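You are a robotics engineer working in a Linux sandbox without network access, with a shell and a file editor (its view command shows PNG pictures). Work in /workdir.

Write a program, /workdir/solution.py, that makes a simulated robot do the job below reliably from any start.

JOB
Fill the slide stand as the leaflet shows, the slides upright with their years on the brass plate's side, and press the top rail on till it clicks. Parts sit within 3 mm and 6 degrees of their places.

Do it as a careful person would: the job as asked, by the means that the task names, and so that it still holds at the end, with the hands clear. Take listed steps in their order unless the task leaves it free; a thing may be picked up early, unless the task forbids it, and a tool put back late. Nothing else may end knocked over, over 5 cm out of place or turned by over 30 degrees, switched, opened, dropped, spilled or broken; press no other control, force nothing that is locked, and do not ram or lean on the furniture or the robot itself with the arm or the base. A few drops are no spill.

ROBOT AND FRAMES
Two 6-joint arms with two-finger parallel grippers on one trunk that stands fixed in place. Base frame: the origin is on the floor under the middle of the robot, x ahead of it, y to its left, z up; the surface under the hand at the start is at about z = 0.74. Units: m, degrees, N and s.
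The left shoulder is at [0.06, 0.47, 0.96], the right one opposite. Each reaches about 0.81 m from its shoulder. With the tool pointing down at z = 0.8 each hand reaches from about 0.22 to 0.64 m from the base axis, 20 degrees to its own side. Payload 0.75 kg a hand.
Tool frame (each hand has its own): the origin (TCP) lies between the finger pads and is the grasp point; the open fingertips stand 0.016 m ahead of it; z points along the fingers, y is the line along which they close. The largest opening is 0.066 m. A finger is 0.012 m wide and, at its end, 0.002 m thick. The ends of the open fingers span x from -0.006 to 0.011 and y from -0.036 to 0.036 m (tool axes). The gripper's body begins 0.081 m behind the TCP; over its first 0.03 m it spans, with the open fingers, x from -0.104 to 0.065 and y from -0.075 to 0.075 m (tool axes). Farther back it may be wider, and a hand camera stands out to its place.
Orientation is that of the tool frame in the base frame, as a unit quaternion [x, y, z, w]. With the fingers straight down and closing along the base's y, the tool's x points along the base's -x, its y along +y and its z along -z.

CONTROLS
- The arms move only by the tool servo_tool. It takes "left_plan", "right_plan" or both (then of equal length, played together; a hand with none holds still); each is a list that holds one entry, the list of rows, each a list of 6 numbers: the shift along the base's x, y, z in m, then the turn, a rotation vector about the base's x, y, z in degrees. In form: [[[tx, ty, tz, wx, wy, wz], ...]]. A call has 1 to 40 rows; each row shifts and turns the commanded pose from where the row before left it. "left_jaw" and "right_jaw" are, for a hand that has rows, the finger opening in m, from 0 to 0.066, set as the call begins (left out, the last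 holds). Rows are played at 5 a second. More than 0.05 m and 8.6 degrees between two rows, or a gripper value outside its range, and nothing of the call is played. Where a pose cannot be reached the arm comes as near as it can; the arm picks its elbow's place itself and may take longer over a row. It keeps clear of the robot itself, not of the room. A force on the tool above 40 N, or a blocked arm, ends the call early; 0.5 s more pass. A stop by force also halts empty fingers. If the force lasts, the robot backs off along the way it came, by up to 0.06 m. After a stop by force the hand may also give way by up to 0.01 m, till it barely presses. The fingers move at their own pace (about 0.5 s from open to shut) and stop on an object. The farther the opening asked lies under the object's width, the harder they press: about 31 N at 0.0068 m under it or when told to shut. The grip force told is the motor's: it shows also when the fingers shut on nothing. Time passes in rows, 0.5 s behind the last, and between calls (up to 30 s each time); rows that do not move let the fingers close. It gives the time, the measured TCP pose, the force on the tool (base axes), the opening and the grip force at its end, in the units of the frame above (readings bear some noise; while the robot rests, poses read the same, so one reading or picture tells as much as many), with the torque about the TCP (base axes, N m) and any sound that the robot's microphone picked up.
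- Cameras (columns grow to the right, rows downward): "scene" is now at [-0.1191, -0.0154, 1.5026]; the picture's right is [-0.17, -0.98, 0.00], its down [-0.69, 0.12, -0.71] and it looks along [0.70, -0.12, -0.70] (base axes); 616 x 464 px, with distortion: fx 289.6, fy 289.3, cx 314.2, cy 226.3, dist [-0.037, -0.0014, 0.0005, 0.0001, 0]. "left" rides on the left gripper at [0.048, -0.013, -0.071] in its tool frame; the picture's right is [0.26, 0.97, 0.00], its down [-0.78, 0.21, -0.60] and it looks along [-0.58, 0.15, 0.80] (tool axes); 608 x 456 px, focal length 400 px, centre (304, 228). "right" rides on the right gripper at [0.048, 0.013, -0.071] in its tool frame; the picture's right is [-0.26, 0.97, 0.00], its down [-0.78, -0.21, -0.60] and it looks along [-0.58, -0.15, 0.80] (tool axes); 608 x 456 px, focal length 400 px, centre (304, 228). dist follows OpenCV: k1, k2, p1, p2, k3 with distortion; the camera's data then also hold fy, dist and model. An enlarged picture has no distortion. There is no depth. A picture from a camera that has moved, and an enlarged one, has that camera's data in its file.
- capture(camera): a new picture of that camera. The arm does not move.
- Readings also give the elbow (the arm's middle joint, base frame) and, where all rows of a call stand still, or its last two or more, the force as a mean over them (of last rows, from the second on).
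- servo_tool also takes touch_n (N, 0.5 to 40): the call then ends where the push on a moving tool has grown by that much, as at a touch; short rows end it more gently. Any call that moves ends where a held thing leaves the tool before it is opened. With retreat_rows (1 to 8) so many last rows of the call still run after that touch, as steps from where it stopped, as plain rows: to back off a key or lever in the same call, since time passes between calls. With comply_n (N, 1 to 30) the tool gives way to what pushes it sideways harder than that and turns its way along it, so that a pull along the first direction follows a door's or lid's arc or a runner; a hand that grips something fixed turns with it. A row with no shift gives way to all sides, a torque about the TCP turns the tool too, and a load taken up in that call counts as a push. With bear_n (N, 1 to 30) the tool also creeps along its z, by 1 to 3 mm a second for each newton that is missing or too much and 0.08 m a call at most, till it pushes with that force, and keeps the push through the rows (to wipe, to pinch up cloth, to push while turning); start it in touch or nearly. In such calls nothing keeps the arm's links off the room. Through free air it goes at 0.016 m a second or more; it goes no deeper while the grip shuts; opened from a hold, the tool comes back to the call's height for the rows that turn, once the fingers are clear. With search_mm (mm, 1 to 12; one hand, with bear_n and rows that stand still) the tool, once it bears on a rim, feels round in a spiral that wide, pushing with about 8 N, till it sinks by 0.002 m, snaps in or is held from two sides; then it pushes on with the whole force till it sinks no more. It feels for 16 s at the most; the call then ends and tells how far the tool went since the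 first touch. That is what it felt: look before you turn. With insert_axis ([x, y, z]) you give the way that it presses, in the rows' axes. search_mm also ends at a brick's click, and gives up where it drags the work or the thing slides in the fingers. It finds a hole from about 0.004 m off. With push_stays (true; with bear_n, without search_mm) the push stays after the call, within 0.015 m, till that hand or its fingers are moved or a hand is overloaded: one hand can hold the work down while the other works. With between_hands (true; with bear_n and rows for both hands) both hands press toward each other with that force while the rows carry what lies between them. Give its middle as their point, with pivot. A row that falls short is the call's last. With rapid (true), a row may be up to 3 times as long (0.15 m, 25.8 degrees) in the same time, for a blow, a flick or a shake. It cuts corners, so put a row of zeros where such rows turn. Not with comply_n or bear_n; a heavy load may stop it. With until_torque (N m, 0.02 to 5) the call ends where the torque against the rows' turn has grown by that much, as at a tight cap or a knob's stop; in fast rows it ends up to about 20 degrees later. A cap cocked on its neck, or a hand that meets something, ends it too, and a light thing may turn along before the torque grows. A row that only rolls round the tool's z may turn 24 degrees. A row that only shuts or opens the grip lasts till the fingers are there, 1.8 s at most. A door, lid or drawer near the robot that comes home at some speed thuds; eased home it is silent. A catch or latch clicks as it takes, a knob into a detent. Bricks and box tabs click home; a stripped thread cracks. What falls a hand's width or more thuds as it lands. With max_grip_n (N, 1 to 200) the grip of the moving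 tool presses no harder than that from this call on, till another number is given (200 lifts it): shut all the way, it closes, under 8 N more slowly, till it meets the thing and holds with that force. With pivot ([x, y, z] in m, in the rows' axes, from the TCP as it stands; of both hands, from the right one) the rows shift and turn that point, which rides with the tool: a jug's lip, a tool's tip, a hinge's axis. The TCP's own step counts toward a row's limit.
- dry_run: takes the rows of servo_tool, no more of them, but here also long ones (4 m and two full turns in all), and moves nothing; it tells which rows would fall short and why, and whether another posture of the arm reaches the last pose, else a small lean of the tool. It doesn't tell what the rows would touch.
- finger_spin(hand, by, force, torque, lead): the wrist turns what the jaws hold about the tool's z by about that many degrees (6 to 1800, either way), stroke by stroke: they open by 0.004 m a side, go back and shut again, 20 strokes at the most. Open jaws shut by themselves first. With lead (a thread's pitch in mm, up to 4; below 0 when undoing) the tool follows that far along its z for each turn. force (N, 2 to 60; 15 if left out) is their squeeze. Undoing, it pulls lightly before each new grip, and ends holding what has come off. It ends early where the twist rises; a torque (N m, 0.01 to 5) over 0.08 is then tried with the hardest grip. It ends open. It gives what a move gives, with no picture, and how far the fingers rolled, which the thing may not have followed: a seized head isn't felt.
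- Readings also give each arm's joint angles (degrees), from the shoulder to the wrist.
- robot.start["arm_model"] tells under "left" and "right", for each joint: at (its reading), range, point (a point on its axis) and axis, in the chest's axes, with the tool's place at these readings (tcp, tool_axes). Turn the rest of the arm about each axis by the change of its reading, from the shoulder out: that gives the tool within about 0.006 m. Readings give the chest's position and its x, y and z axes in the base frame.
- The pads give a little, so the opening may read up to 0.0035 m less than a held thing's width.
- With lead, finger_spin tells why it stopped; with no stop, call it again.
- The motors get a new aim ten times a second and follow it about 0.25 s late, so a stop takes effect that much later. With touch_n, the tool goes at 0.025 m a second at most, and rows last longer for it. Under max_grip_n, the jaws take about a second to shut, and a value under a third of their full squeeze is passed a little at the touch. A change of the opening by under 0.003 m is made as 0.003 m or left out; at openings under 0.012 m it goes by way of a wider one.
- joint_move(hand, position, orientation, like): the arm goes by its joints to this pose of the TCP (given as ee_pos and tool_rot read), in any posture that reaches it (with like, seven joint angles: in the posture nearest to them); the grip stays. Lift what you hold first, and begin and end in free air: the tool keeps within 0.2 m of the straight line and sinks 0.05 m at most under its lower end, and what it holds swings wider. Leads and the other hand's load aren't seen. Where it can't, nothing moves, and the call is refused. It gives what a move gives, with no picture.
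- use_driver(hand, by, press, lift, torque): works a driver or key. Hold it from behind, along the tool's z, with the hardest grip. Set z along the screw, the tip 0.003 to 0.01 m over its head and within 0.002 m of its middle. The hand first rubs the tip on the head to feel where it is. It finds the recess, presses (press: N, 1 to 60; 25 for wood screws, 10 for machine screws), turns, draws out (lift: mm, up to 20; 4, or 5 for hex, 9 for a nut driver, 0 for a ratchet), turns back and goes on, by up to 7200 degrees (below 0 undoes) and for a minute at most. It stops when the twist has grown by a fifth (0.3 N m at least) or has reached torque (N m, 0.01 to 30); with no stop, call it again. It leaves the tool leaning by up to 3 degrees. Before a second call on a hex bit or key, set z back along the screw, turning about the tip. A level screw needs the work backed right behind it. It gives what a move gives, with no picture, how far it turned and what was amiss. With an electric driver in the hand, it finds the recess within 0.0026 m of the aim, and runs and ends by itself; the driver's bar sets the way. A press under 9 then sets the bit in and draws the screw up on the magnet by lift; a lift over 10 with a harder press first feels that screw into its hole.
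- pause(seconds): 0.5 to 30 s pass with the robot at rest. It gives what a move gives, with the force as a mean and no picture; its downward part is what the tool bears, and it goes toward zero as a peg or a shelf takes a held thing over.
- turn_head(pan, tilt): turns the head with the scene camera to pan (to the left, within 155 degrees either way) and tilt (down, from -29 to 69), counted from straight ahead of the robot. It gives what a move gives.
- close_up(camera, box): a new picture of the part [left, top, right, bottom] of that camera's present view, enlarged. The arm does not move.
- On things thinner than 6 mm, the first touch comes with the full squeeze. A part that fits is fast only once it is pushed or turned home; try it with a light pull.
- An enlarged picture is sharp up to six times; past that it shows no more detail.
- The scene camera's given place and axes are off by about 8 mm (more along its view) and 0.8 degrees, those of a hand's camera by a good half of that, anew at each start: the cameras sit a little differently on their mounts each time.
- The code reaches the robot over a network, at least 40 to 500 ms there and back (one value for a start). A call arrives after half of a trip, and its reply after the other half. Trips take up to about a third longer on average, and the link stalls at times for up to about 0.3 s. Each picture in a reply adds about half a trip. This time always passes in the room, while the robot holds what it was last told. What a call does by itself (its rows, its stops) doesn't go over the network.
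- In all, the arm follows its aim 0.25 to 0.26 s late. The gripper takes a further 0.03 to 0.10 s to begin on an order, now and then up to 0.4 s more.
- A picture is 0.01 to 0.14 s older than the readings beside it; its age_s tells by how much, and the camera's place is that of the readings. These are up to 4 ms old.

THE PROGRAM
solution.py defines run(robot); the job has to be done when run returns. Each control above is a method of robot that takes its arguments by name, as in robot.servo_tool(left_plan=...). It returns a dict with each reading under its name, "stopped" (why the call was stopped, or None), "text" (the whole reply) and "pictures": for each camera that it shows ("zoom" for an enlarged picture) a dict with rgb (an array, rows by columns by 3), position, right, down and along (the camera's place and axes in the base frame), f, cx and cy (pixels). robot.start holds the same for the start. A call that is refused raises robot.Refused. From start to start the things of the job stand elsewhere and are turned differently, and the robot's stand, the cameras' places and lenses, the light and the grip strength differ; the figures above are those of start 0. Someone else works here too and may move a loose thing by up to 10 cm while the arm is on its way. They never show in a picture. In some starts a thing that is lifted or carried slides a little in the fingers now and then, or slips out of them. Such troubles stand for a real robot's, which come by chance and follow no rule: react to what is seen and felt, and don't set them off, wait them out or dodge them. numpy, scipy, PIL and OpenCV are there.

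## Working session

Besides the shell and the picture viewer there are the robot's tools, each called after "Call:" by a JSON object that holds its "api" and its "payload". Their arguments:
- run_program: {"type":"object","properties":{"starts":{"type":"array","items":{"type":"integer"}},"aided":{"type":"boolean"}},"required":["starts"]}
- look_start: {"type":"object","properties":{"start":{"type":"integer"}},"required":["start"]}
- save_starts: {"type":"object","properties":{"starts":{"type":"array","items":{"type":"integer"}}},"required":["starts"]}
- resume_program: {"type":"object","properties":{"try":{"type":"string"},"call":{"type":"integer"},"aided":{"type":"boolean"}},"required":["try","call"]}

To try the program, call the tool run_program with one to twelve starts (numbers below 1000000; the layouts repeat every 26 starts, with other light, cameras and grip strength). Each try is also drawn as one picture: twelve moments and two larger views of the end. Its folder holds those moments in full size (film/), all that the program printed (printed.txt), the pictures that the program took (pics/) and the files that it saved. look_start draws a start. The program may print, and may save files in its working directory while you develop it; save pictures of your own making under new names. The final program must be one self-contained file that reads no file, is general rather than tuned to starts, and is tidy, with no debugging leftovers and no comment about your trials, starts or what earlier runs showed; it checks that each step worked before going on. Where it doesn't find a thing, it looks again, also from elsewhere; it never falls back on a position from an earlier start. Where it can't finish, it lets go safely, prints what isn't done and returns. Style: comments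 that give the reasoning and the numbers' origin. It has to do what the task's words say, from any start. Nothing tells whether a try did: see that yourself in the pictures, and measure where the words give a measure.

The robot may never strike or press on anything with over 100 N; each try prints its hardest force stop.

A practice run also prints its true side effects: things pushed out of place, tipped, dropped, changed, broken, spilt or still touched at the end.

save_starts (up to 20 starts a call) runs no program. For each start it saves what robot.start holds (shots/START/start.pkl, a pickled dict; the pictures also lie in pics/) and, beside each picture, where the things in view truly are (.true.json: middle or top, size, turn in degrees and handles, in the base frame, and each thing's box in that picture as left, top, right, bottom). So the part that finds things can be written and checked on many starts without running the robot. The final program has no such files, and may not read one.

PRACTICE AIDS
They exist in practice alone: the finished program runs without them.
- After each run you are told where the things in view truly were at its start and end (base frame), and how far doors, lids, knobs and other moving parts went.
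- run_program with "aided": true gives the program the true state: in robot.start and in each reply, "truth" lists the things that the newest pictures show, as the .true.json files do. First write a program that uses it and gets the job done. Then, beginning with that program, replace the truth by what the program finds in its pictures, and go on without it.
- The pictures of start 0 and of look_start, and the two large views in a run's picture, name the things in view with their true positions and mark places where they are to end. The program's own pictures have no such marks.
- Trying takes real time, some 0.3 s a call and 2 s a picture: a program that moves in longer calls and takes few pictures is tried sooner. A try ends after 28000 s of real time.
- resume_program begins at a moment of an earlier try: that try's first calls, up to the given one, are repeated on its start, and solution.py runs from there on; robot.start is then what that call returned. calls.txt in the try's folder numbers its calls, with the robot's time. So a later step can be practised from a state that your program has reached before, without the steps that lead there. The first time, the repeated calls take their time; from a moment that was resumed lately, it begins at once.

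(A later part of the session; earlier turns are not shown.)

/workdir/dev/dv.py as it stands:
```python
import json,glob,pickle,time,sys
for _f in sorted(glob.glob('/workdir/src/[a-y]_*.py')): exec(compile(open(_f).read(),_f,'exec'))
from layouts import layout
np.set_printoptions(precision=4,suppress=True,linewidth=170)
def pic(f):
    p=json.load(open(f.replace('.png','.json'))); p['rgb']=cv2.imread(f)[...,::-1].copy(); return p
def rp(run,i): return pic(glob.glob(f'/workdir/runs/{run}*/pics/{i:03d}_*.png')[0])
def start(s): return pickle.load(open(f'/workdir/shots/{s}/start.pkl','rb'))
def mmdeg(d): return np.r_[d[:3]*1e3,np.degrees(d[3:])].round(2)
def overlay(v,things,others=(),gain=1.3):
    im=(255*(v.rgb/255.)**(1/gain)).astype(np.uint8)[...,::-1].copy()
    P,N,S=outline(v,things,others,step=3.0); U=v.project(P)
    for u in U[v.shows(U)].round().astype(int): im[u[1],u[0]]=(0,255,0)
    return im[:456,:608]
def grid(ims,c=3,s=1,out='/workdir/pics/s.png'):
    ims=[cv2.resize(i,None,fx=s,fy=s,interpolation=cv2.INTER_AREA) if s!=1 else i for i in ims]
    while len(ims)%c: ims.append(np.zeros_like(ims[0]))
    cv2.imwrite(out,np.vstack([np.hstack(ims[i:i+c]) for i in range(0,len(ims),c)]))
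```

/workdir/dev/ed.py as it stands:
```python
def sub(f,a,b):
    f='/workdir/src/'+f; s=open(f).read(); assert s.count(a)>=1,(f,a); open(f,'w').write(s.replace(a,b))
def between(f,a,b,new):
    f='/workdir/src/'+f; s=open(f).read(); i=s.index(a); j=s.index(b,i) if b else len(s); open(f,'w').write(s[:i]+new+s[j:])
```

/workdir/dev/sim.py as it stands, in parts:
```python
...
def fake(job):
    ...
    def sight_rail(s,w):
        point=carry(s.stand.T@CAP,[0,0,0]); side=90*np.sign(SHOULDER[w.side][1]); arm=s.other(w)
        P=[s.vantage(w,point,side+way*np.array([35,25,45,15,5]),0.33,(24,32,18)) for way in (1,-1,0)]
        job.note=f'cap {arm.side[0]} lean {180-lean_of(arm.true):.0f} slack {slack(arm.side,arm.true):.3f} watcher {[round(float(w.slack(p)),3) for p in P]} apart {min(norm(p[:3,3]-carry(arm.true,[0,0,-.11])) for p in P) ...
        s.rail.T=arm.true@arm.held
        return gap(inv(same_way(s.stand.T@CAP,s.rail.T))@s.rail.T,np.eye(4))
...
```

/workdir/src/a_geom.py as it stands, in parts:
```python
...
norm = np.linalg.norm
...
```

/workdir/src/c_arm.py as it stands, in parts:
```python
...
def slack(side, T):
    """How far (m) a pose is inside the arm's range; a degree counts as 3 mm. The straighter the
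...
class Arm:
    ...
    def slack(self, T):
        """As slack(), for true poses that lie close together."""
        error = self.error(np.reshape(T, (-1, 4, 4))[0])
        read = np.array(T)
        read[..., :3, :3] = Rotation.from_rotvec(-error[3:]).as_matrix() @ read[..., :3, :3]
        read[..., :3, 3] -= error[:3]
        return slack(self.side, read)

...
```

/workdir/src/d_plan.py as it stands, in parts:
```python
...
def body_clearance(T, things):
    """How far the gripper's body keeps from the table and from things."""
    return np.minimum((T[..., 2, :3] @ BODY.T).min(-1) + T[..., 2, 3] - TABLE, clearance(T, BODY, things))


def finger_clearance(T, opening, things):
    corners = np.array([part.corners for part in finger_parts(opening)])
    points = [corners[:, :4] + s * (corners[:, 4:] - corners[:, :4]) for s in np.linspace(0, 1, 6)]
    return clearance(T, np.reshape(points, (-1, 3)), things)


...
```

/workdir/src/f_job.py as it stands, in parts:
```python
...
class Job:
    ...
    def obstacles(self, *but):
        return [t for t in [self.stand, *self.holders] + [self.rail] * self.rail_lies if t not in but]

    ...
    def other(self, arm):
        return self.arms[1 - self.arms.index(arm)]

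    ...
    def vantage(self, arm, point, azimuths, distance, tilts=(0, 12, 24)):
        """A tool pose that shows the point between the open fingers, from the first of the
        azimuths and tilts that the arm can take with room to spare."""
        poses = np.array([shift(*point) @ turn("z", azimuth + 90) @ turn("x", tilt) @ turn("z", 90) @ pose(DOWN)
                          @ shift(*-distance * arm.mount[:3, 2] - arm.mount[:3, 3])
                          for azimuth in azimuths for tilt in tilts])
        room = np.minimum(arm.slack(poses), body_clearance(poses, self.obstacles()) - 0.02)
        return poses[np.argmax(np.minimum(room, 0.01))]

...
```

```bash
cd /workdir/dev; cat > p.py <<'E'
from ed import *
sub('d_plan.py','''def finger_clearance(''','''def hand_clearance(T, other):
    """The gap between two hands, each taken as a ball round its fingers and one round its body."""
    balls = (((0, 0, -0.02, 1), 0.045), ((-0.02, 0, -0.11, 1), 0.115))
    return np.min([norm(T @ a - other @ b, axis=-1) - r - s for a, r in balls for b, s in balls], axis=0)


def finger_clearance(''')
sub('f_job.py','''        room = np.minimum(arm.slack(poses), body_clearance(poses, self.obstacles()) - 0.02)
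''','''        room = np.min([arm.slack(poses), body_clearance(poses, self.obstacles()) - 0.02,
                       hand_clearance(poses, self.other(arm).true) - 0.02], axis=0)
''')
E
python3 p.py; sed -i 's/apart {min(norm(p\[:3,3\]-carry(arm.true,\[0,0,-.11\])) for p in P):.3f}/apart {hand_clearance(np.array(P),arm.true).min():.3f} sep {abs(wrap(yaw_of(P[0])-yaw_of(P[1]))):.0f}/' sim.py; (python3 sim.py -d1; python3 sim.py -d2) | sed 's/watcher.*\] //' | cut -c1-130
```

```text
0 ok r10 s11 s12 | s13 s4 s7 [ 0.34 -0.05] 177 clip 0.000 cap r lean 0 slack 0.083 apart 0.030 sep 70 7s
1 ok r5 s17 | s17 [0.37 0.06] 10 clip 0.000 cap l lean 0 slack 0.075 apart 0.031 sep 60 5s
2 ok s13 r3 | s13 [0.34 0.09] -51 clip 0.000 cap l lean 30 slack 0.026 apart 0.037 sep 70 4s
3 ok r3 s6 | s6 [ 0.29 -0.02] 86 clip 0.000 cap l lean 0 slack 0.050 apart 0.045 sep 70 5s
4 ok r7 s17 | s17 [0.38 0.11] -26 clip 0.000 cap l lean 0 slack 0.098 apart 0.031 sep 60 4s
5 ok r6 s17 | s11 s7 [0.37 0.12] -14 clip 0.000 cap l lean 10 slack 0.120 apart 0.036 sep 70 4s
6 ok r4 s17 | s17 [0.38 0.12] -30 clip 0.000 cap l lean 0 slack 0.109 apart 0.032 sep 50 4s
7 ok r8 s11 s6 | s11 s6 [0.34 0.05] 6 clip 0.000 cap l lean 0 slack 0.081 apart 0.032 sep 60 5s
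8 ok r8 s15 s5 | s16 s4 [0.38 0.09] 2 clip 0.000 cap l lean 30 slack 0.107 apart 0.034 sep 40 5s
9 TROUBLE the stand cannot be slid to where it is needed ['r5', 's11', 's8', '|', 's14', 's2']
10 ok s7 r5 | s7 [ 0.31 -0.01] 83 clip 0.001 cap r lean 20 slack 0.059 apart 0.086 sep 70 3s
11 ok r7 s11 s10 | s17 s3 [0.34 0.04] 8 clip 0.002 cap l lean 0 slack 0.073 apart 0.036 sep 70 3s
12 ok s9 | s9 [0.3 0. ] 92 clip 0.000 cap r lean 30 slack 0.071 apart 0.059 sep 70 3s
13 ok r3 s11 | s11 [0.38 0.08] 6 clip 0.000 cap l lean 0 slack 0.082 apart 0.031 sep 60 4s
14 TROUBLE the stand cannot be slid to where it is needed ['r7', 's9', 's14', 's4', '|', 's11', 's6']
15 ok r3 s14 | s14 [0.35 0.04] 17 clip 0.000 cap r lean 20 slack 0.050 apart 0.032 sep 70 5s
16 ok s13 | s13 [0.3  0.01] 113 clip 0.000 cap r lean 20 slack 0.090 apart 0.041 sep 70 3s
17 ok r2 s21 | s21 [ 0.34 -0.05] -180 clip 0.000 cap r lean 0 slack 0.086 apart 0.032 sep 70 4s
18 ok r10 s12 s7 | s11 s8 [ 0.36 -0.05] 162 clip 0.000 cap r lean 30 slack 0.037 apart 0.043 sep 70 6s
19 TROUBLE the stand cannot be slid to where it is needed ['r9', 's16', '|', 's13', 's2']
20 ok r9 s16 r8 | s16 [0.36 0.07] -3 clip 0.000 cap l lean 30 slack 0.103 apart 0.037 sep 50 4s
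21 ok s10 r2 r2 | s10 [0.34 0.06] 0 clip 0.001 cap l lean 30 slack 0.118 apart 0.039 sep 40 6s
22 ok r9 s11 s6 | s11 s3 s4 [ 0.39 -0.11] -174 clip 0.000 cap r lean 10 slack 0.111 apart 0.032 sep 60 4s
23 ok s11 s6 r3 | s11 s6 [ 0.35 -0.05] 173 clip 0.001 cap r lean 20 slack 0.114 apart 0.036 sep 40 7s
24 ok r6 s13 | s13 [0.39 0.1 ] -6 clip 0.000 cap l lean 10 slack 0.117 apart 0.030 sep 60 2s
25 ok r3 s3 | s3 [ 0.34 -0.05] 177 clip 0.014 cap l lean 20 slack 0.039 apart 0.035 sep 50 2s
0 ok r12 s12 s10 | s11 s11 [ 0.35 -0.05] 177 clip 0.010 cap r lean 0 slack 0.080 apart 0.030 sep 70 5s
1 ok r6 s17 | s17 [0.36 0.06] 17 clip 0.000 cap l lean 0 slack 0.073 apart 0.032 sep 50 4s
2 ok s8 r3 | s8 [0.3  0.07] -66 clip 0.000 cap l lean 30 slack 0.026 apart 0.046 sep 70 4s
3 ok s11 s3 r4 | s11 [ 0.34 -0.14] -169 clip 0.000 cap r lean 30 slack 0.068 apart 0.036 sep 60 4s
4 ok r7 s11 s6 | s14 s3 [0.39 0.11] -10 clip 0.008 cap l lean 0 slack 0.091 apart 0.034 sep 70 5s
5 ok r6 s18 | s18 [0.36 0.09] 16 clip 0.000 cap l lean 0 slack 0.102 apart 0.039 sep 70 4s
6 ok r4 s18 | s18 [0.39 0.12] -23 clip 0.000 cap l lean 0 slack 0.053 apart 0.034 sep 60 4s
7 TROUBLE the stand cannot be slid to where it is needed ['r7', 's11', 's13', '|', 's15', 's3', 's2']
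8 ok r5 s19 | s12 s3 s2 s4 [0.38 0.08] 12 clip 0.000 cap l lean 30 slack 0.122 apart 0.032 sep 40 5s
9 ok r4 s11 s8 | s11 s4 s2 s2 [ 0.36 -0.06] 175 clip 0.000 cap l lean 30 slack 0.035 apart 0.030 sep 60 3s
10 ok s12 r5 | s12 [ 0.3  -0.01] 90 clip 0.001 cap r lean 20 slack 0.082 apart 0.092 sep 70 3s
11 ok r9 s11 s8 | s17 [0.34 0.07] -6 clip 0.003 cap l lean 0 slack 0.088 apart 0.030 sep 70 5s
12 ok s4 | s4 [0.29 0.  ] 92 clip 0.000 cap r lean 30 slack 0.069 apart 0.059 sep 70 2s
13 ok s11 | s11 [0.38 0.07] 14 clip 0.000 cap l lean 0 slack 0.077 apart 0.037 sep 70 3s
14 ok r6 s11 s11 | s11 s11 [ 0.38 -0.11] -176 clip 0.003 cap r lean 0 slack 0.098 apart 0.031 sep 70 6s
15 ok s17 | s17 [0.34 0.05] 2 clip 0.000 cap r lean 30 slack 0.047 apart 0.035 sep 50 3s
16 ok s9 | s9 [ 0.32 -0.  ] 128 clip 0.000 cap r lean 20 slack 0.073 apart 0.037 sep 70 3s
17 ok r2 s21 s3 | s15 s8 [ 0.35 -0.04] 167 clip 0.000 cap r lean 0 slack 0.071 apart 0.031 sep 60 7s
18 ok r10 s11 s6 | s11 s6 [ 0.36 -0.05] 162 clip 0.004 cap r lean 20 slack 0.042 apart 0.035 sep 70 6s
19 ok r9 s16 | s15 [ 0.39 -0.12] -154 clip 0.009 cap r lean 10 slack 0.051 apart 0.037 sep 60 4s
20 ok r5 s17 | s17 [0.36 0.07] -3 clip 0.000 cap l lean 30 slack 0.105 apart 0.030 sep 50 5s
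21 ok s5 r2 r2 | s5 [0.34 0.04] 8 clip 0.001 cap l lean 30 slack 0.118 apart 0.032 sep 40 4s
22 ok r8 s11 | s11 [ 0.36 -0.1 ] -136 clip 0.009 cap r lean 10 slack 0.056 apart 0.015 sep 40 4s
23 ok s11 s7 r3 | s11 s7 [ 0.35 -0.04] 166 clip 0.001 cap r lean 20 slack 0.093 apart 0.026 sep 40 8s
24 ok r4 s9 | s9 [0.37 0.09] -28 clip 0.000 cap l lean 0 slack 0.050 apart 0.036 sep 70 5s
25 ok r3 s10 | s10 [ 0.33 -0.05] 177 clip 0.009 cap l lean 20 slack 0.041 apart 0.035 sep 50 4s
```

```bash
cd /workdir; ls; wc -l src/*.py dev/*.py; cat src/a_geom.py
```

```text
__pycache__
dev
pics
runs
shots
solution.py
src
start0
   158 src/a_geom.py
   295 src/b_vis.py
   323 src/c_arm.py
   139 src/d_plan.py
   174 src/e_scene.py
   518 src/f_job.py
    85 dev/aid.py
     4 dev/build.py
    10 dev/colours.py
    18 dev/dv.py
    30 dev/e1.py
    13 dev/e10.py
    37 dev/e2.py
    41 dev/e3.py
    18 dev/e4.py
    23 dev/e5.py
    15 dev/e6.py
    14 dev/e7.py
    17 dev/e8.py
    18 dev/e9.py
     4 dev/ed.py
    33 dev/fd2.py
    66 dev/fitdims.py
    50 dev/fitfinger.py
    33 dev/kin0.py
    15 dev/layouts.py
    11 dev/ov.py
    12 dev/p.py
    25 dev/sheet.py
    61 dev/sim.py
     9 dev/slips.py
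    18 dev/t1.py
    11 dev/t2.py
    41 dev/t3.py
    13 dev/t4.py
    29 dev/t5.py
    16 dev/t6.py
    10 dev/t7.py
    16 dev/t8.py
   127 dev/vis0.py
    61 dev/xlib.py
  2611 total
import itertools
import re

import cv2
import numpy as np
from scipy.ndimage import uniform_filter1d
from scipy.optimize import linear_sum_assignment
from scipy.sparse import coo_matrix
from scipy.sparse.csgraph import dijkstra
from scipy.spatial import ConvexHull
from scipy.spatial.transform import Rotation

# --------------------------------------------------------------------------------------
# Poses (4 x 4 matrices, metres)
# --------------------------------------------------------------------------------------
inv = np.linalg.inv
norm = np.linalg.norm
UP = np.array([0.0, 0.0, 1.0])
DOWN = np.diag([-1.0, 1.0, -1.0])       # tool axes with the fingers straight down


def pose(R=np.eye(3), p=(0, 0, 0)):
    T = np.eye(4)
    T[:3, :3], T[:3, 3] = R, p
    return T


def shift(x=0.0, y=0.0, z=0.0):
    return pose(p=(x, y, z))


def turn(axis, degrees):
    c, s = np.cos(np.radians(degrees)), np.sin(np.radians(degrees))
    i, j = {"x": (1, 2), "y": (2, 0), "z": (0, 1)}[axis]
    T = np.eye(4)
    T[i, i], T[i, j], T[j, i], T[j, j] = c, -s, s, c
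    return T


def carry(T, points):
    return np.asarray(points) @ T[:3, :3].T + T[:3, 3]


def gap(A, B):
    """The shift (m) and turn (rad), in base axes, that take pose B to pose A."""
    return np.r_[A[:3, 3] - B[:3, 3], Rotation.from_matrix(A[:3, :3] @ B[:3, :3].T).as_rotvec()]


def nudge(T, d):
    """Pose T shifted by d[:3] and turned about its own origin by d[3:], in base axes."""
    return pose(Rotation.from_rotvec(d[3:]).as_matrix() @ T[:3, :3], T[:3, 3] + d[:3])


def yaw_of(T):
    return np.degrees(np.arctan2(T[..., 1, 0], T[..., 0, 0]))


def lean_of(T):
    return np.degrees(np.arccos(np.clip(T[2, 2], -1, 1)))


def wrap(degrees):
    return (degrees + 180) % 360 - 180


def on_table(x, y, yaw):
    """The pose of something that lies on the table; arrays give an array of poses."""
    x, y, yaw = np.broadcast_arrays(x, y, np.radians(yaw))
    T = np.tile(shift(z=TABLE), x.shape + (1, 1))
    T[..., 0, 0], T[..., 0, 1], T[..., 0, 3] = np.cos(yaw), -np.sin(yaw), x
    T[..., 1, 0], T[..., 1, 1], T[..., 1, 3] = np.sin(yaw), np.cos(yaw), y
    return T


def flattened(T):
    return on_table(T[0, 3], T[1, 3], yaw_of(T))


def spread(mm, degrees):
    """Six standard deviations (m, rad) from one or three each in mm and in degrees."""
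    return np.r_[np.ones(3) * mm / 1000, np.ones(3) * np.radians(degrees)]


# --------------------------------------------------------------------------------------
# The things, as unions of convex parts. Sizes were measured in enlarged pictures.
# --------------------------------------------------------------------------------------
TABLE = 0.74
BASE_TOP = 0.0217       # stand: top of the wooden base; origin under its middle, x along the
POST_TOP = 0.132        # row of posts, the brass plate on the -y side
PITCH = 0.0592          # from post to post
SIDE = 0.05             # slide: a square 3 mm thick; origin in its middle, the year on -y
RAIL_TOP = 0.019        # rail: 200 x 21 mm, origin under its middle, open side down
RAIL_SKIRT = 0.0065     # so far the rail comes down over the posts; the last 2 mm take a push


class Part:
    """A convex solid with its faces (planes) and edges (two corners, two faces)."""

    def __init__(self, corners, stuff):
        self.corners, self.stuff = np.array(corners, float), stuff
        hull = ConvexHull(self.corners)
        planes, face = [], []
        for eq in hull.equations:
            same = [i for i, q in enumerate(planes) if np.abs(eq - q).max() < 1e-6]
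            face.append(same[0] if same else len(planes))
            if not same:
                planes.append(eq)
        self.planes = np.array(planes)
        self.edges = np.array([[*np.delete(tri, k), face[i], face[near[k]]]
                               for i, (tri, near) in enumerate(zip(hull.simplices, hull.neighbors))
                               for k in range(3) if near[k] > i and face[near[k]] != face[i]])

    def hit(self, origin, rays):
        """How many ray lengths it is to the part, per ray (inf for a miss)."""
        slope = rays @ self.planes[:, :3].T
        slope[np.abs(slope) < 1e-12] = 1e-12
        t = -(self.planes[:, :3] @ origin + self.planes[:, 3]) / slope
        enter = np.where(slope < 0, t, -np.inf).max(1)
        leave = np.where(slope > 0, t, np.inf).min(1)
        return np.where((enter < leave) & (leave > 0), enter, np.inf)


def block(x, y, z, stuff, radius=0.0):
    """A box of half sizes x and y between the heights z; bevels stand in for rounded edges."""
    cuts = radius * 0.586 * (1 - np.eye(3)) if radius else [(0, 0, 0)]
    y = y if isinstance(y, tuple) else (-y, y)
    return Part([(sx * (x - c[0]), Y - sy * c[1], Z - sz * c[2]) for sx in (-1, 1)
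                 for sy, Y in zip((-1, 1), y) for sz, Z in zip((-1, 1), z) for c in cuts], stuff)


def stand_parts():
    parts = [block(0.12, 0.0448, (0.001, BASE_TOP), "wood", 0.0032)]
    for x in PITCH * np.array([-1.5, -0.5, 0.5, 1.5]):
        # An H in section: two cheeks 4 mm apart that flare to 8.4 mm, and a tapered web.
        cheek = [(0.002, BASE_TOP), (0.006, BASE_TOP), (0.006, POST_TOP), (0.0042, POST_TOP),
                 (0.002, POST_TOP - 0.0057)]
        web = [(0.0039, BASE_TOP), (0.0039, POST_TOP - 0.004), (0.0018, POST_TOP)]
        for s in (-1, 1):
            parts.append(Part([(x + a, s * y, z) for a in (-0.0069, 0.0069) for y, z in cheek], "black"))
        parts.append(Part([(x + s * w, y, z) for s in (-1, 1) for y in (-0.002, 0.002) for w, z in web], "black"))
    return parts


def finger_parts(opening):
    """The two fingers in the tool frame: wedges from the tip to 64 mm behind the TCP."""
    tip = np.array([(x, y, 0.0168) for x in (-0.0018, 0.0082) for y in (0.0, 0.0017)])
    mid = np.array([(x, y, -0.02) for x in (-0.0148, 0.01555) for y in (0.0035, 0.0179)])
    wedge = np.vstack([tip, tip + 2.2 * (mid - tip)]) + [0, opening / 2, 0]
    return [Part(wedge * [1, s, 1], "finger") for s in (-1, 1)]


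STAND = stand_parts()
RAIL = [block(0.1, 0.0103, (RAIL_SKIRT, RAIL_TOP), "black", 0.0012), block(0.1, 0.0103, (0, RAIL_SKIRT), "black")]
HOLDER = [block(0.072, y, (0.008, 0.018), "wood") for y in ((-0.06, -0.037), (-0.033, 0.033), (0.037, 0.06))]
HOLDER.append(block(0.072, 0.06, (0, 0.008), "wood"))
SEATS = [shift(x, y, 0.008 + SIDE / 2) for x, y in ((-0.038, -0.035), (0.038, -0.035), (0, 0.035))]
COLOURS = ("red", "yellow", "blue", "green", "white", "purple")
SLIDE = {c: [block(SIDE / 2, 0.0015, (-SIDE / 2, SIDE / 2), c)] for c in COLOURS}
```

```bash
cd /workdir; cat src/b_vis.py
```

```text
class Thing:
    """Something on the table or in a hand, and where it is believed to be."""

    def __init__(self, name, parts, T, bulk=()):
        self.name, self.parts, self.T = name, parts, T
        self.bulk = bulk        # boxes to keep the hands out of: half length, half width, height


# --------------------------------------------------------------------------------------
# Seeing: the outline of a model is laid over the picture and pulled onto its edges
# --------------------------------------------------------------------------------------
# Hue of each frame as (log R/G, log B/G) against the white table, from enlarged pictures.
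HUE = {"red": (0.95, -0.15), "yellow": (0.22, -1.35), "blue": (-0.35, 0.5),
       "green": (-0.5, -0.45), "purple": (0.32, 0.55), "white": (0.0, 0.0)}
WOOD_HUES = ((0.22, -0.36), (0.5, -0.42))       # the holders and the stand's base


def colour_cast(rgb):
    """The camera's hue for white, from a picture whose brighter half is mostly table."""
    log = np.log(rgb.reshape(-1, 3)[::7] + 6.0)
    light = log.mean(1)
    bright = log[light >= np.percentile(light, 60)]
    return np.median(bright - bright[:, 1:2], axis=0)


class View:
    """One picture, without distortion, and the pose T of its camera."""

    def __init__(self, picture, cast, T=None):
        rgb, self.f = picture["rgb"], picture["f"]
        self.centre = np.array([picture["cx"], picture["cy"]]) - 0.5    # in array indices
        if picture.get("dist") is not None:
            K = np.array([[self.f, 0, picture["cx"]], [0, picture["fy"], picture["cy"]], [0, 0, 1]])
            square = K.copy()
            square[1, 1] = self.f
            rgb = cv2.undistort(rgb, K, np.asarray(picture["dist"], float), None, square)
        self.T = camera_pose(picture) if T is None else T
        self.size = np.array(rgb.shape[1::-1])
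        self.rgb = cv2.GaussianBlur(rgb.astype(np.float32), (0, 0), 0.7)
        log = np.log(cv2.GaussianBlur(self.rgb, (0, 0), 0.7) + 6) - cast.astype(np.float32)
        self.light = log.mean(2)
        self.hue = log[..., [0, 2]] - log[..., 1:2]
        self.free = np.ones(rgb.shape[:2], np.uint8)                    # 0 where hidden
        self.likeness_of, self.edges_of = {}, {}

    def project(self, points):
        c = carry(inv(self.T), points)
        return c[..., :2] / np.maximum(c[..., 2:], 1e-3) * self.f + self.centre

    def rays(self, pixels):
        flat = (np.asarray(pixels, float) - self.centre) / self.f
        return np.concatenate([flat, np.ones_like(flat[..., :1])], -1) @ self.T[:3, :3].T

    def hide(self, thing, margin=4):
        """Rules out the pixels that a thing in front of all others covers."""
        for part in thing.parts:
            hull = cv2.convexHull(self.project(carry(thing.T, part.corners)).clip(-9e3, 9e3).astype(np.int32))
            cv2.fillConvexPoly(self.free, hull, 0)
            cv2.polylines(self.free, [hull], True, 0, 2 * margin)
        self.edges_of = {}

    def at(self, image, pixels):
        """The image's values at pixels (any shape, ending in column, row)."""
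        p = np.asarray(pixels, np.float32).reshape(len(pixels), -1, 2)
        out = cv2.remap(image, p[..., 0], p[..., 1], cv2.INTER_LINEAR, borderMode=cv2.BORDER_REPLICATE)
        return out.reshape(np.shape(pixels)[:-1] + image.shape[2:])

    def shows(self, pixels):
        inside = ((pixels > 3) & (pixels < self.size - 4)).all(-1)
        p = np.where(inside[..., None], pixels, 0).round().astype(int)
        return inside & (self.free[p[..., 1], p[..., 0]] > 0)

    def likeness(self, stuff):
        """An image that is higher on that stuff than around it, by 1 or more at a clear edge."""
        if stuff not in self.likeness_of:
            if stuff in ("black", "finger"):
                image = -self.light / 0.35 - norm(self.hue, axis=2) / 0.4
            elif stuff == "wood":
                image = (self.hue[..., 0] - self.hue[..., 1]) / 0.25
            else:
                image = -np.minimum(norm(self.hue - np.float32(HUE[stuff]), axis=2), 0.7) / 0.25
                if stuff == "white":
                    image = image + self.light / 0.7
            self.likeness_of[stuff] = image.astype(np.float32)
        return self.likeness_of[stuff]

    def edge_map(self, stuff, direction):
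        """At a third of the size: how much each place speaks for (up to 0.65) or against
        (-0.35) an outline of that stuff which faces in one of 16 directions; 0 if hidden."""
        if (stuff, direction) not in self.edges_of:
            w, h = self.size // 3
            small = cv2.resize(self.likeness(stuff)[:3 * h, :3 * w], (w, h), interpolation=cv2.INTER_AREA)
            gx, gy = (cv2.Sobel(small, -1, a, 1 - a) / 4 for a in (1, 0))
            steep = np.hypot(gx, gy) + 1e-6
            angle = direction * np.pi / 8
            facing = np.clip(-(gx * np.cos(angle) + gy * np.sin(angle)) / steep, 0, 1).astype(np.float32)
            free = cv2.erode(self.free, np.ones((5, 5)))[1:3 * h:3, 1:3 * w:3]
            votes = cv2.GaussianBlur(cv2.dilate(np.minimum(steep, 1) * facing ** 8 * free, None), (3, 3), 0)
            self.edges_of[stuff, direction] = np.pad((votes - 0.35) * free, 2 * SEARCH).astype(np.float32)
        return self.edges_of[stuff, direction]


SEARCH = 45     # thirds of pixels: 7 degrees and 15 mm at 0.15 m make some 130 pixels at worst


def camera_pose(picture):
    axes = np.array([picture["right"], picture["down"], picture["along"]], float).T
    return pose(Rotation.from_matrix(axes).as_matrix(), picture["position"])


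def first_hit(view, things, rays):
    """Per ray from the camera: how many ray lengths to the first part, and that part's stuff."""
    best, stuff = np.full(len(rays), np.inf), np.full(len(rays), "", "U8")
    for thing in things:
        back = inv(thing.T)
        origin, local = carry(back, view.T[:3, 3]), rays @ back[:3, :3].T
        for part in thing.parts:
            t = part.hit(origin, local)
            stuff[t < best] = part.stuff
            best = np.minimum(best, t)
    return best, stuff


def outline(view, things, others=(), step=5.0, border=0):
    """Points on the visible outline of things, every few pixels: their places, the picture
    directions that lead out of the thing there, and their stuff."""
    places, normals, stuffs = [np.zeros((0, 3))], [np.zeros((0, 2))], []
    for thing in things:
        to_camera = inv(view.T) @ thing.T
        eye = inv(to_camera)[:3, 3]
        for part in thing.parts:
            facing = part.planes[:, :3] @ eye + part.planes[:, 3]
            front, corners = facing > 0, carry(to_camera, part.corners)
            # Seen at a glancing angle, a varnished side mirrors the table and has no clear rim.
            glancing = front & (facing < 0.2 * norm(eye)) & (part.planes[:, 2] ** 2 < 0.01) & (part.stuff == "wood")
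            for a, b, f, g in part.edges[front[part.edges[:, 2]] != front[part.edges[:, 3]]]:
                A, B = sorted((corners[a], corners[b]), key=lambda c: c[2])
                if B[2] < 0.031 or glancing[f] or glancing[g]:
                    continue
                if A[2] < 0.03:
                    A = A + (B - A) * (0.03 - A[2]) / (B[2] - A[2])
                run = (B[:2] / B[2] - A[:2] / A[2]) * view.f
                n = min(int(norm(run) / step + 0.3), 400)
                if n:
                    s = (np.arange(n)[:, None] + 0.5) / n
                    places.append(A + (B - A) * s * A[2] / (s * A[2] + (1 - s) * B[2]))
                    across = np.cross(A, B)
                    out = -np.sign(across @ corners.mean(0)) * across[:2] / norm(across[:2])
                    normals.append(np.tile(out, (n, 1)))
                    stuffs += [part.stuff] * n
    places, normals, stuffs = carry(view.T, np.vstack(places)), np.vstack(normals), np.array(stuffs, "U8")
    pixels = view.project(places)
    keep = ((pixels > -border) & (pixels < view.size + border)).all(1)
    places, normals, stuffs, pixels = places[keep], normals[keep], stuffs[keep], pixels[keep]
    scene, rays = [*things, *others], places - view.T[:3, 3]
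    keep = first_hit(view, scene, rays)[0] > 1 - 0.0005 / norm(rays, axis=1)
    for beside in (1, 3):       # black on black, or wood on wood, makes no edge
        keep &= first_hit(view, scene, view.rays(pixels + beside * normals))[1] != stuffs
    return places[keep], normals[keep], stuffs[keep]


def edge_offsets(view, pixels, normals, stuffs, reach):
    """How many pixels along its normal the best edge lies from each point (nan for none)."""
    s = np.arange(-reach - 2, reach + 2.1, 0.5)
    line = pixels[:, None] + s[:, None] * normals[:, None]
    along = normals[:, None, ::-1] * [1.5, -1.5]
    colour = sum(view.at(view.rgb, line + k * along) for k in (-1, 0, 1)) / 3
    step = norm(colour[:, 4:] - colour[:, :-4], axis=2)
    drop = np.zeros_like(step)
    for stuff in set(stuffs):
        like = view.at(view.likeness(stuff), line[stuffs == stuff])
        drop[stuffs == stuff] = like[:, :-4] - like[:, 4:]
    drop[stuffs == "white"] = np.maximum(drop[stuffs == "white"], 0.2)      # may be darker than the table
    s, line = s[2:-2], line[:, 2:-2]
    merit = np.minimum(drop, 1.5) * np.exp(-0.5 * (s / reach) ** 2) * (step > 6) * (drop > 0.12) * view.shows(line)
    merit[:, 1:-1] *= (step[:, 1:-1] >= step[:, 2:]) & (step[:, 1:-1] >= step[:, :-2])
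    k = merit[:, 1:-1].argmax(1) + 1
    a, b, c = (step[np.arange(len(k)), k + i] for i in (-1, 0, 1))
    offset = s[k] + 0.25 * (a - c) / np.minimum(a - 2 * b + c, -1e-6)       # top of the parabola
    return np.where(merit[np.arange(len(k)), k] > 0, offset, np.nan)


class Fit:
    """A rigid motion that brings things onto their edges in one or more views. The motion is
    reckoned in `frame`, where `sigma` says how far each of its six parts is expected to go."""

    def __init__(self, views, things, others, frame, sigma, start=np.zeros(6)):
        self.views, self.things, self.others = views, things, others
        self.frame, self.sigma, self.d = frame, sigma, np.array(start)
        self.points = self.agree = 0
        self.information = np.diag(sigma ** -2.0)

    @property
    def motion(self):
        return self.frame @ nudge(np.eye(4), self.d) @ inv(self.frame)

    @property
    def share(self):
        return self.agree / max(self.points, 1)

    @property
    def score(self):
        return self.agree - 0.4 * self.points - 1.5 * np.sum((self.d / self.sigma) ** 2)

    def good(self, share=0.5, points=30):
        return self.share >= share and self.agree >= points

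    def refine(self, reaches=(6, 4, 3, 2, 2)):
        for reach in reaches:
            moved = [Thing(t.name, t.parts, self.motion @ t.T) for t in self.things]
            rows, offsets, self.points = [np.zeros((0, 6))], [np.zeros(0)], 0
            for view in self.views:
                places, normals, stuffs = outline(view, moved, self.others)
                pixels = view.project(places)
                shown = view.shows(pixels)
                if shown.any():
                    places, normals, pixels = places[shown], normals[shown], pixels[shown]
                    offsets.append(edge_offsets(view, pixels, normals, stuffs[shown], reach))
                    # pixels along the normal per metre of shift, and per radian of turn
                    depth = carry(inv(view.T), places)[:, 2:]
                    pull = np.c_[normals * view.f, -np.sum(normals * (pixels - view.centre), 1)] / depth
                    pull = pull @ view.T[:3, :3].T @ self.frame[:3, :3]
                    rows.append(np.c_[pull, np.cross(carry(inv(self.frame), places) - self.d[:3], pull)])
                    self.points += len(places)
            J, r = np.vstack(rows), np.concatenate(offsets)
            J, r = J[np.isfinite(r)], r[np.isfinite(r)]
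            step = np.zeros(6)
            for width in (reach, reach / 2, reach / 3, reach / 4):      # stray edges count less and less
                weight = 1 / (1 + ((r - J @ step) / width) ** 2) ** 2 / (reach / 2) ** 2
                self.information = J.T @ (J * weight[:, None]) + np.diag(self.sigma ** -2.0)
                step = np.linalg.solve(self.information, J.T @ (weight * r) - self.d / self.sigma ** 2)
            self.d = gap(nudge(nudge(np.eye(4), self.d), step), np.eye(4))
            self.agree = int(np.sum(np.abs(r - J @ step) < 1.0))
        return self


def fit_near(views, things, others, frame, sigma):
    return Fit(views, things, others, frame, sigma).refine()


def fit_wide(view, things, others, frame, sigma, guesses=60):
    """Like fit_near, for things that may be far from where they are expected: outlines for
    many likely motions are slid over the picture, and the best matches are refined."""
    tried = [Fit([view], things, others, frame, sigma)]
    places, normals, stuffs = outline(view, things, others, step=7.0, border=60)
    if len(places) > 5:
        pick = np.linspace(0, len(places) - 1, min(len(places), 170)).astype(int)
        places, normals, stuffs = places[pick], normals[pick], stuffs[pick]
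        maps = [view.edge_map(s, int(round(np.arctan2(n[1], n[0]) * 8 / np.pi)) % 16) for s, n in zip(stuffs, normals)]
        near = view.shows(view.project(places))
        middle = places[near if near.sum() > 5 else slice(None)].mean(0)

        def seen(d, points):
            return view.project(carry(frame @ nudge(np.eye(4), d) @ inv(frame), points))

        # The likeliest motion for a given shift of the middle in the picture.
        J = np.array([seen(1e-4 * e, middle) - seen(np.zeros(6), middle) for e in np.eye(6)]).T * 1e4
        scatter = inv(J * sigma ** 2 @ J.T + np.eye(2))
        explain = (J * sigma ** 2).T @ scatter
        slid = 3.0 * (np.indices((2 * SEARCH + 1,) * 2)[::-1].transpose(1, 2, 0) - SEARCH)
        unlikely = np.einsum("yxi,ij,yxj->yx", slid, scatter, slid)
        limit = np.array(maps[0].shape[::-1]) - 2 * SEARCH - 1
        rng, found = np.random.default_rng(0), []
        for k in range(guesses):
            # Later guesses stay close to the best ones so far.
            around = sorted(found, key=lambda f: -f[0])[k % 4][1] if k >= guesses // 2 else np.zeros(6)
            d = rng.normal(size=6) * sigma * (0 if k == 0 else 0.5 if k >= guesses // 2 else 1)
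            d = around + d - explain @ (J @ d)
            cells = ((seen(d, places) - 1) / 3).round().astype(int) + SEARCH
            votes = -0.7 * np.einsum("yxi,ij,yxj->yx", slid + J @ d, scatter, slid + J @ d) if k else -0.7 * unlikely
            for image, (x, y) in zip(maps, cells):
                if 0 <= x <= limit[0] and 0 <= y <= limit[1]:
                    votes = votes + image[y:y + 2 * SEARCH + 1, x:x + 2 * SEARCH + 1]
            best = np.unravel_index(votes.argmax(), votes.shape)
            found.append((votes[best], d + explain @ slid[best]))
        for _, d in sorted(found, key=lambda f: -f[0]):
            if len(tried) < 5 and all(np.abs(seen(d, places) - seen(t.d, places)).max() > 9 for t in tried[1:]):
                tried.append(Fit([view], things, others, frame, sigma, d))
    return max((fit.refine((10, 7, 4, 3)) for fit in tried), key=lambda fit: fit.score).refine((3, 2, 2))


def slid_along(fit, bar):
    """The long edges of a bar fit anywhere along its length; only the ends tell where it is."""
    along = np.r_[fit.frame[:3, :3].T @ bar[:3, 0], 0, 0, 0]
    starts = [fit.d + along * s for s in (0, -0.016, -0.008, 0.008, 0.016)]
    return max((Fit(fit.views, fit.things, fit.others, fit.frame, fit.sigma, d).refine((10, 6, 4, 3, 2, 2))
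                for d in starts), key=lambda f: f.score)


def fit_either(view, things, others, frame, near, far):
    """The near fit if it is convincing, else the better of it and the wide one."""
    fit = fit_near([view], things, others, frame, near)
    return fit if fit.good(0.78) else max(fit, fit_wide(view, things, others, frame, far), key=lambda f: f.score)
```

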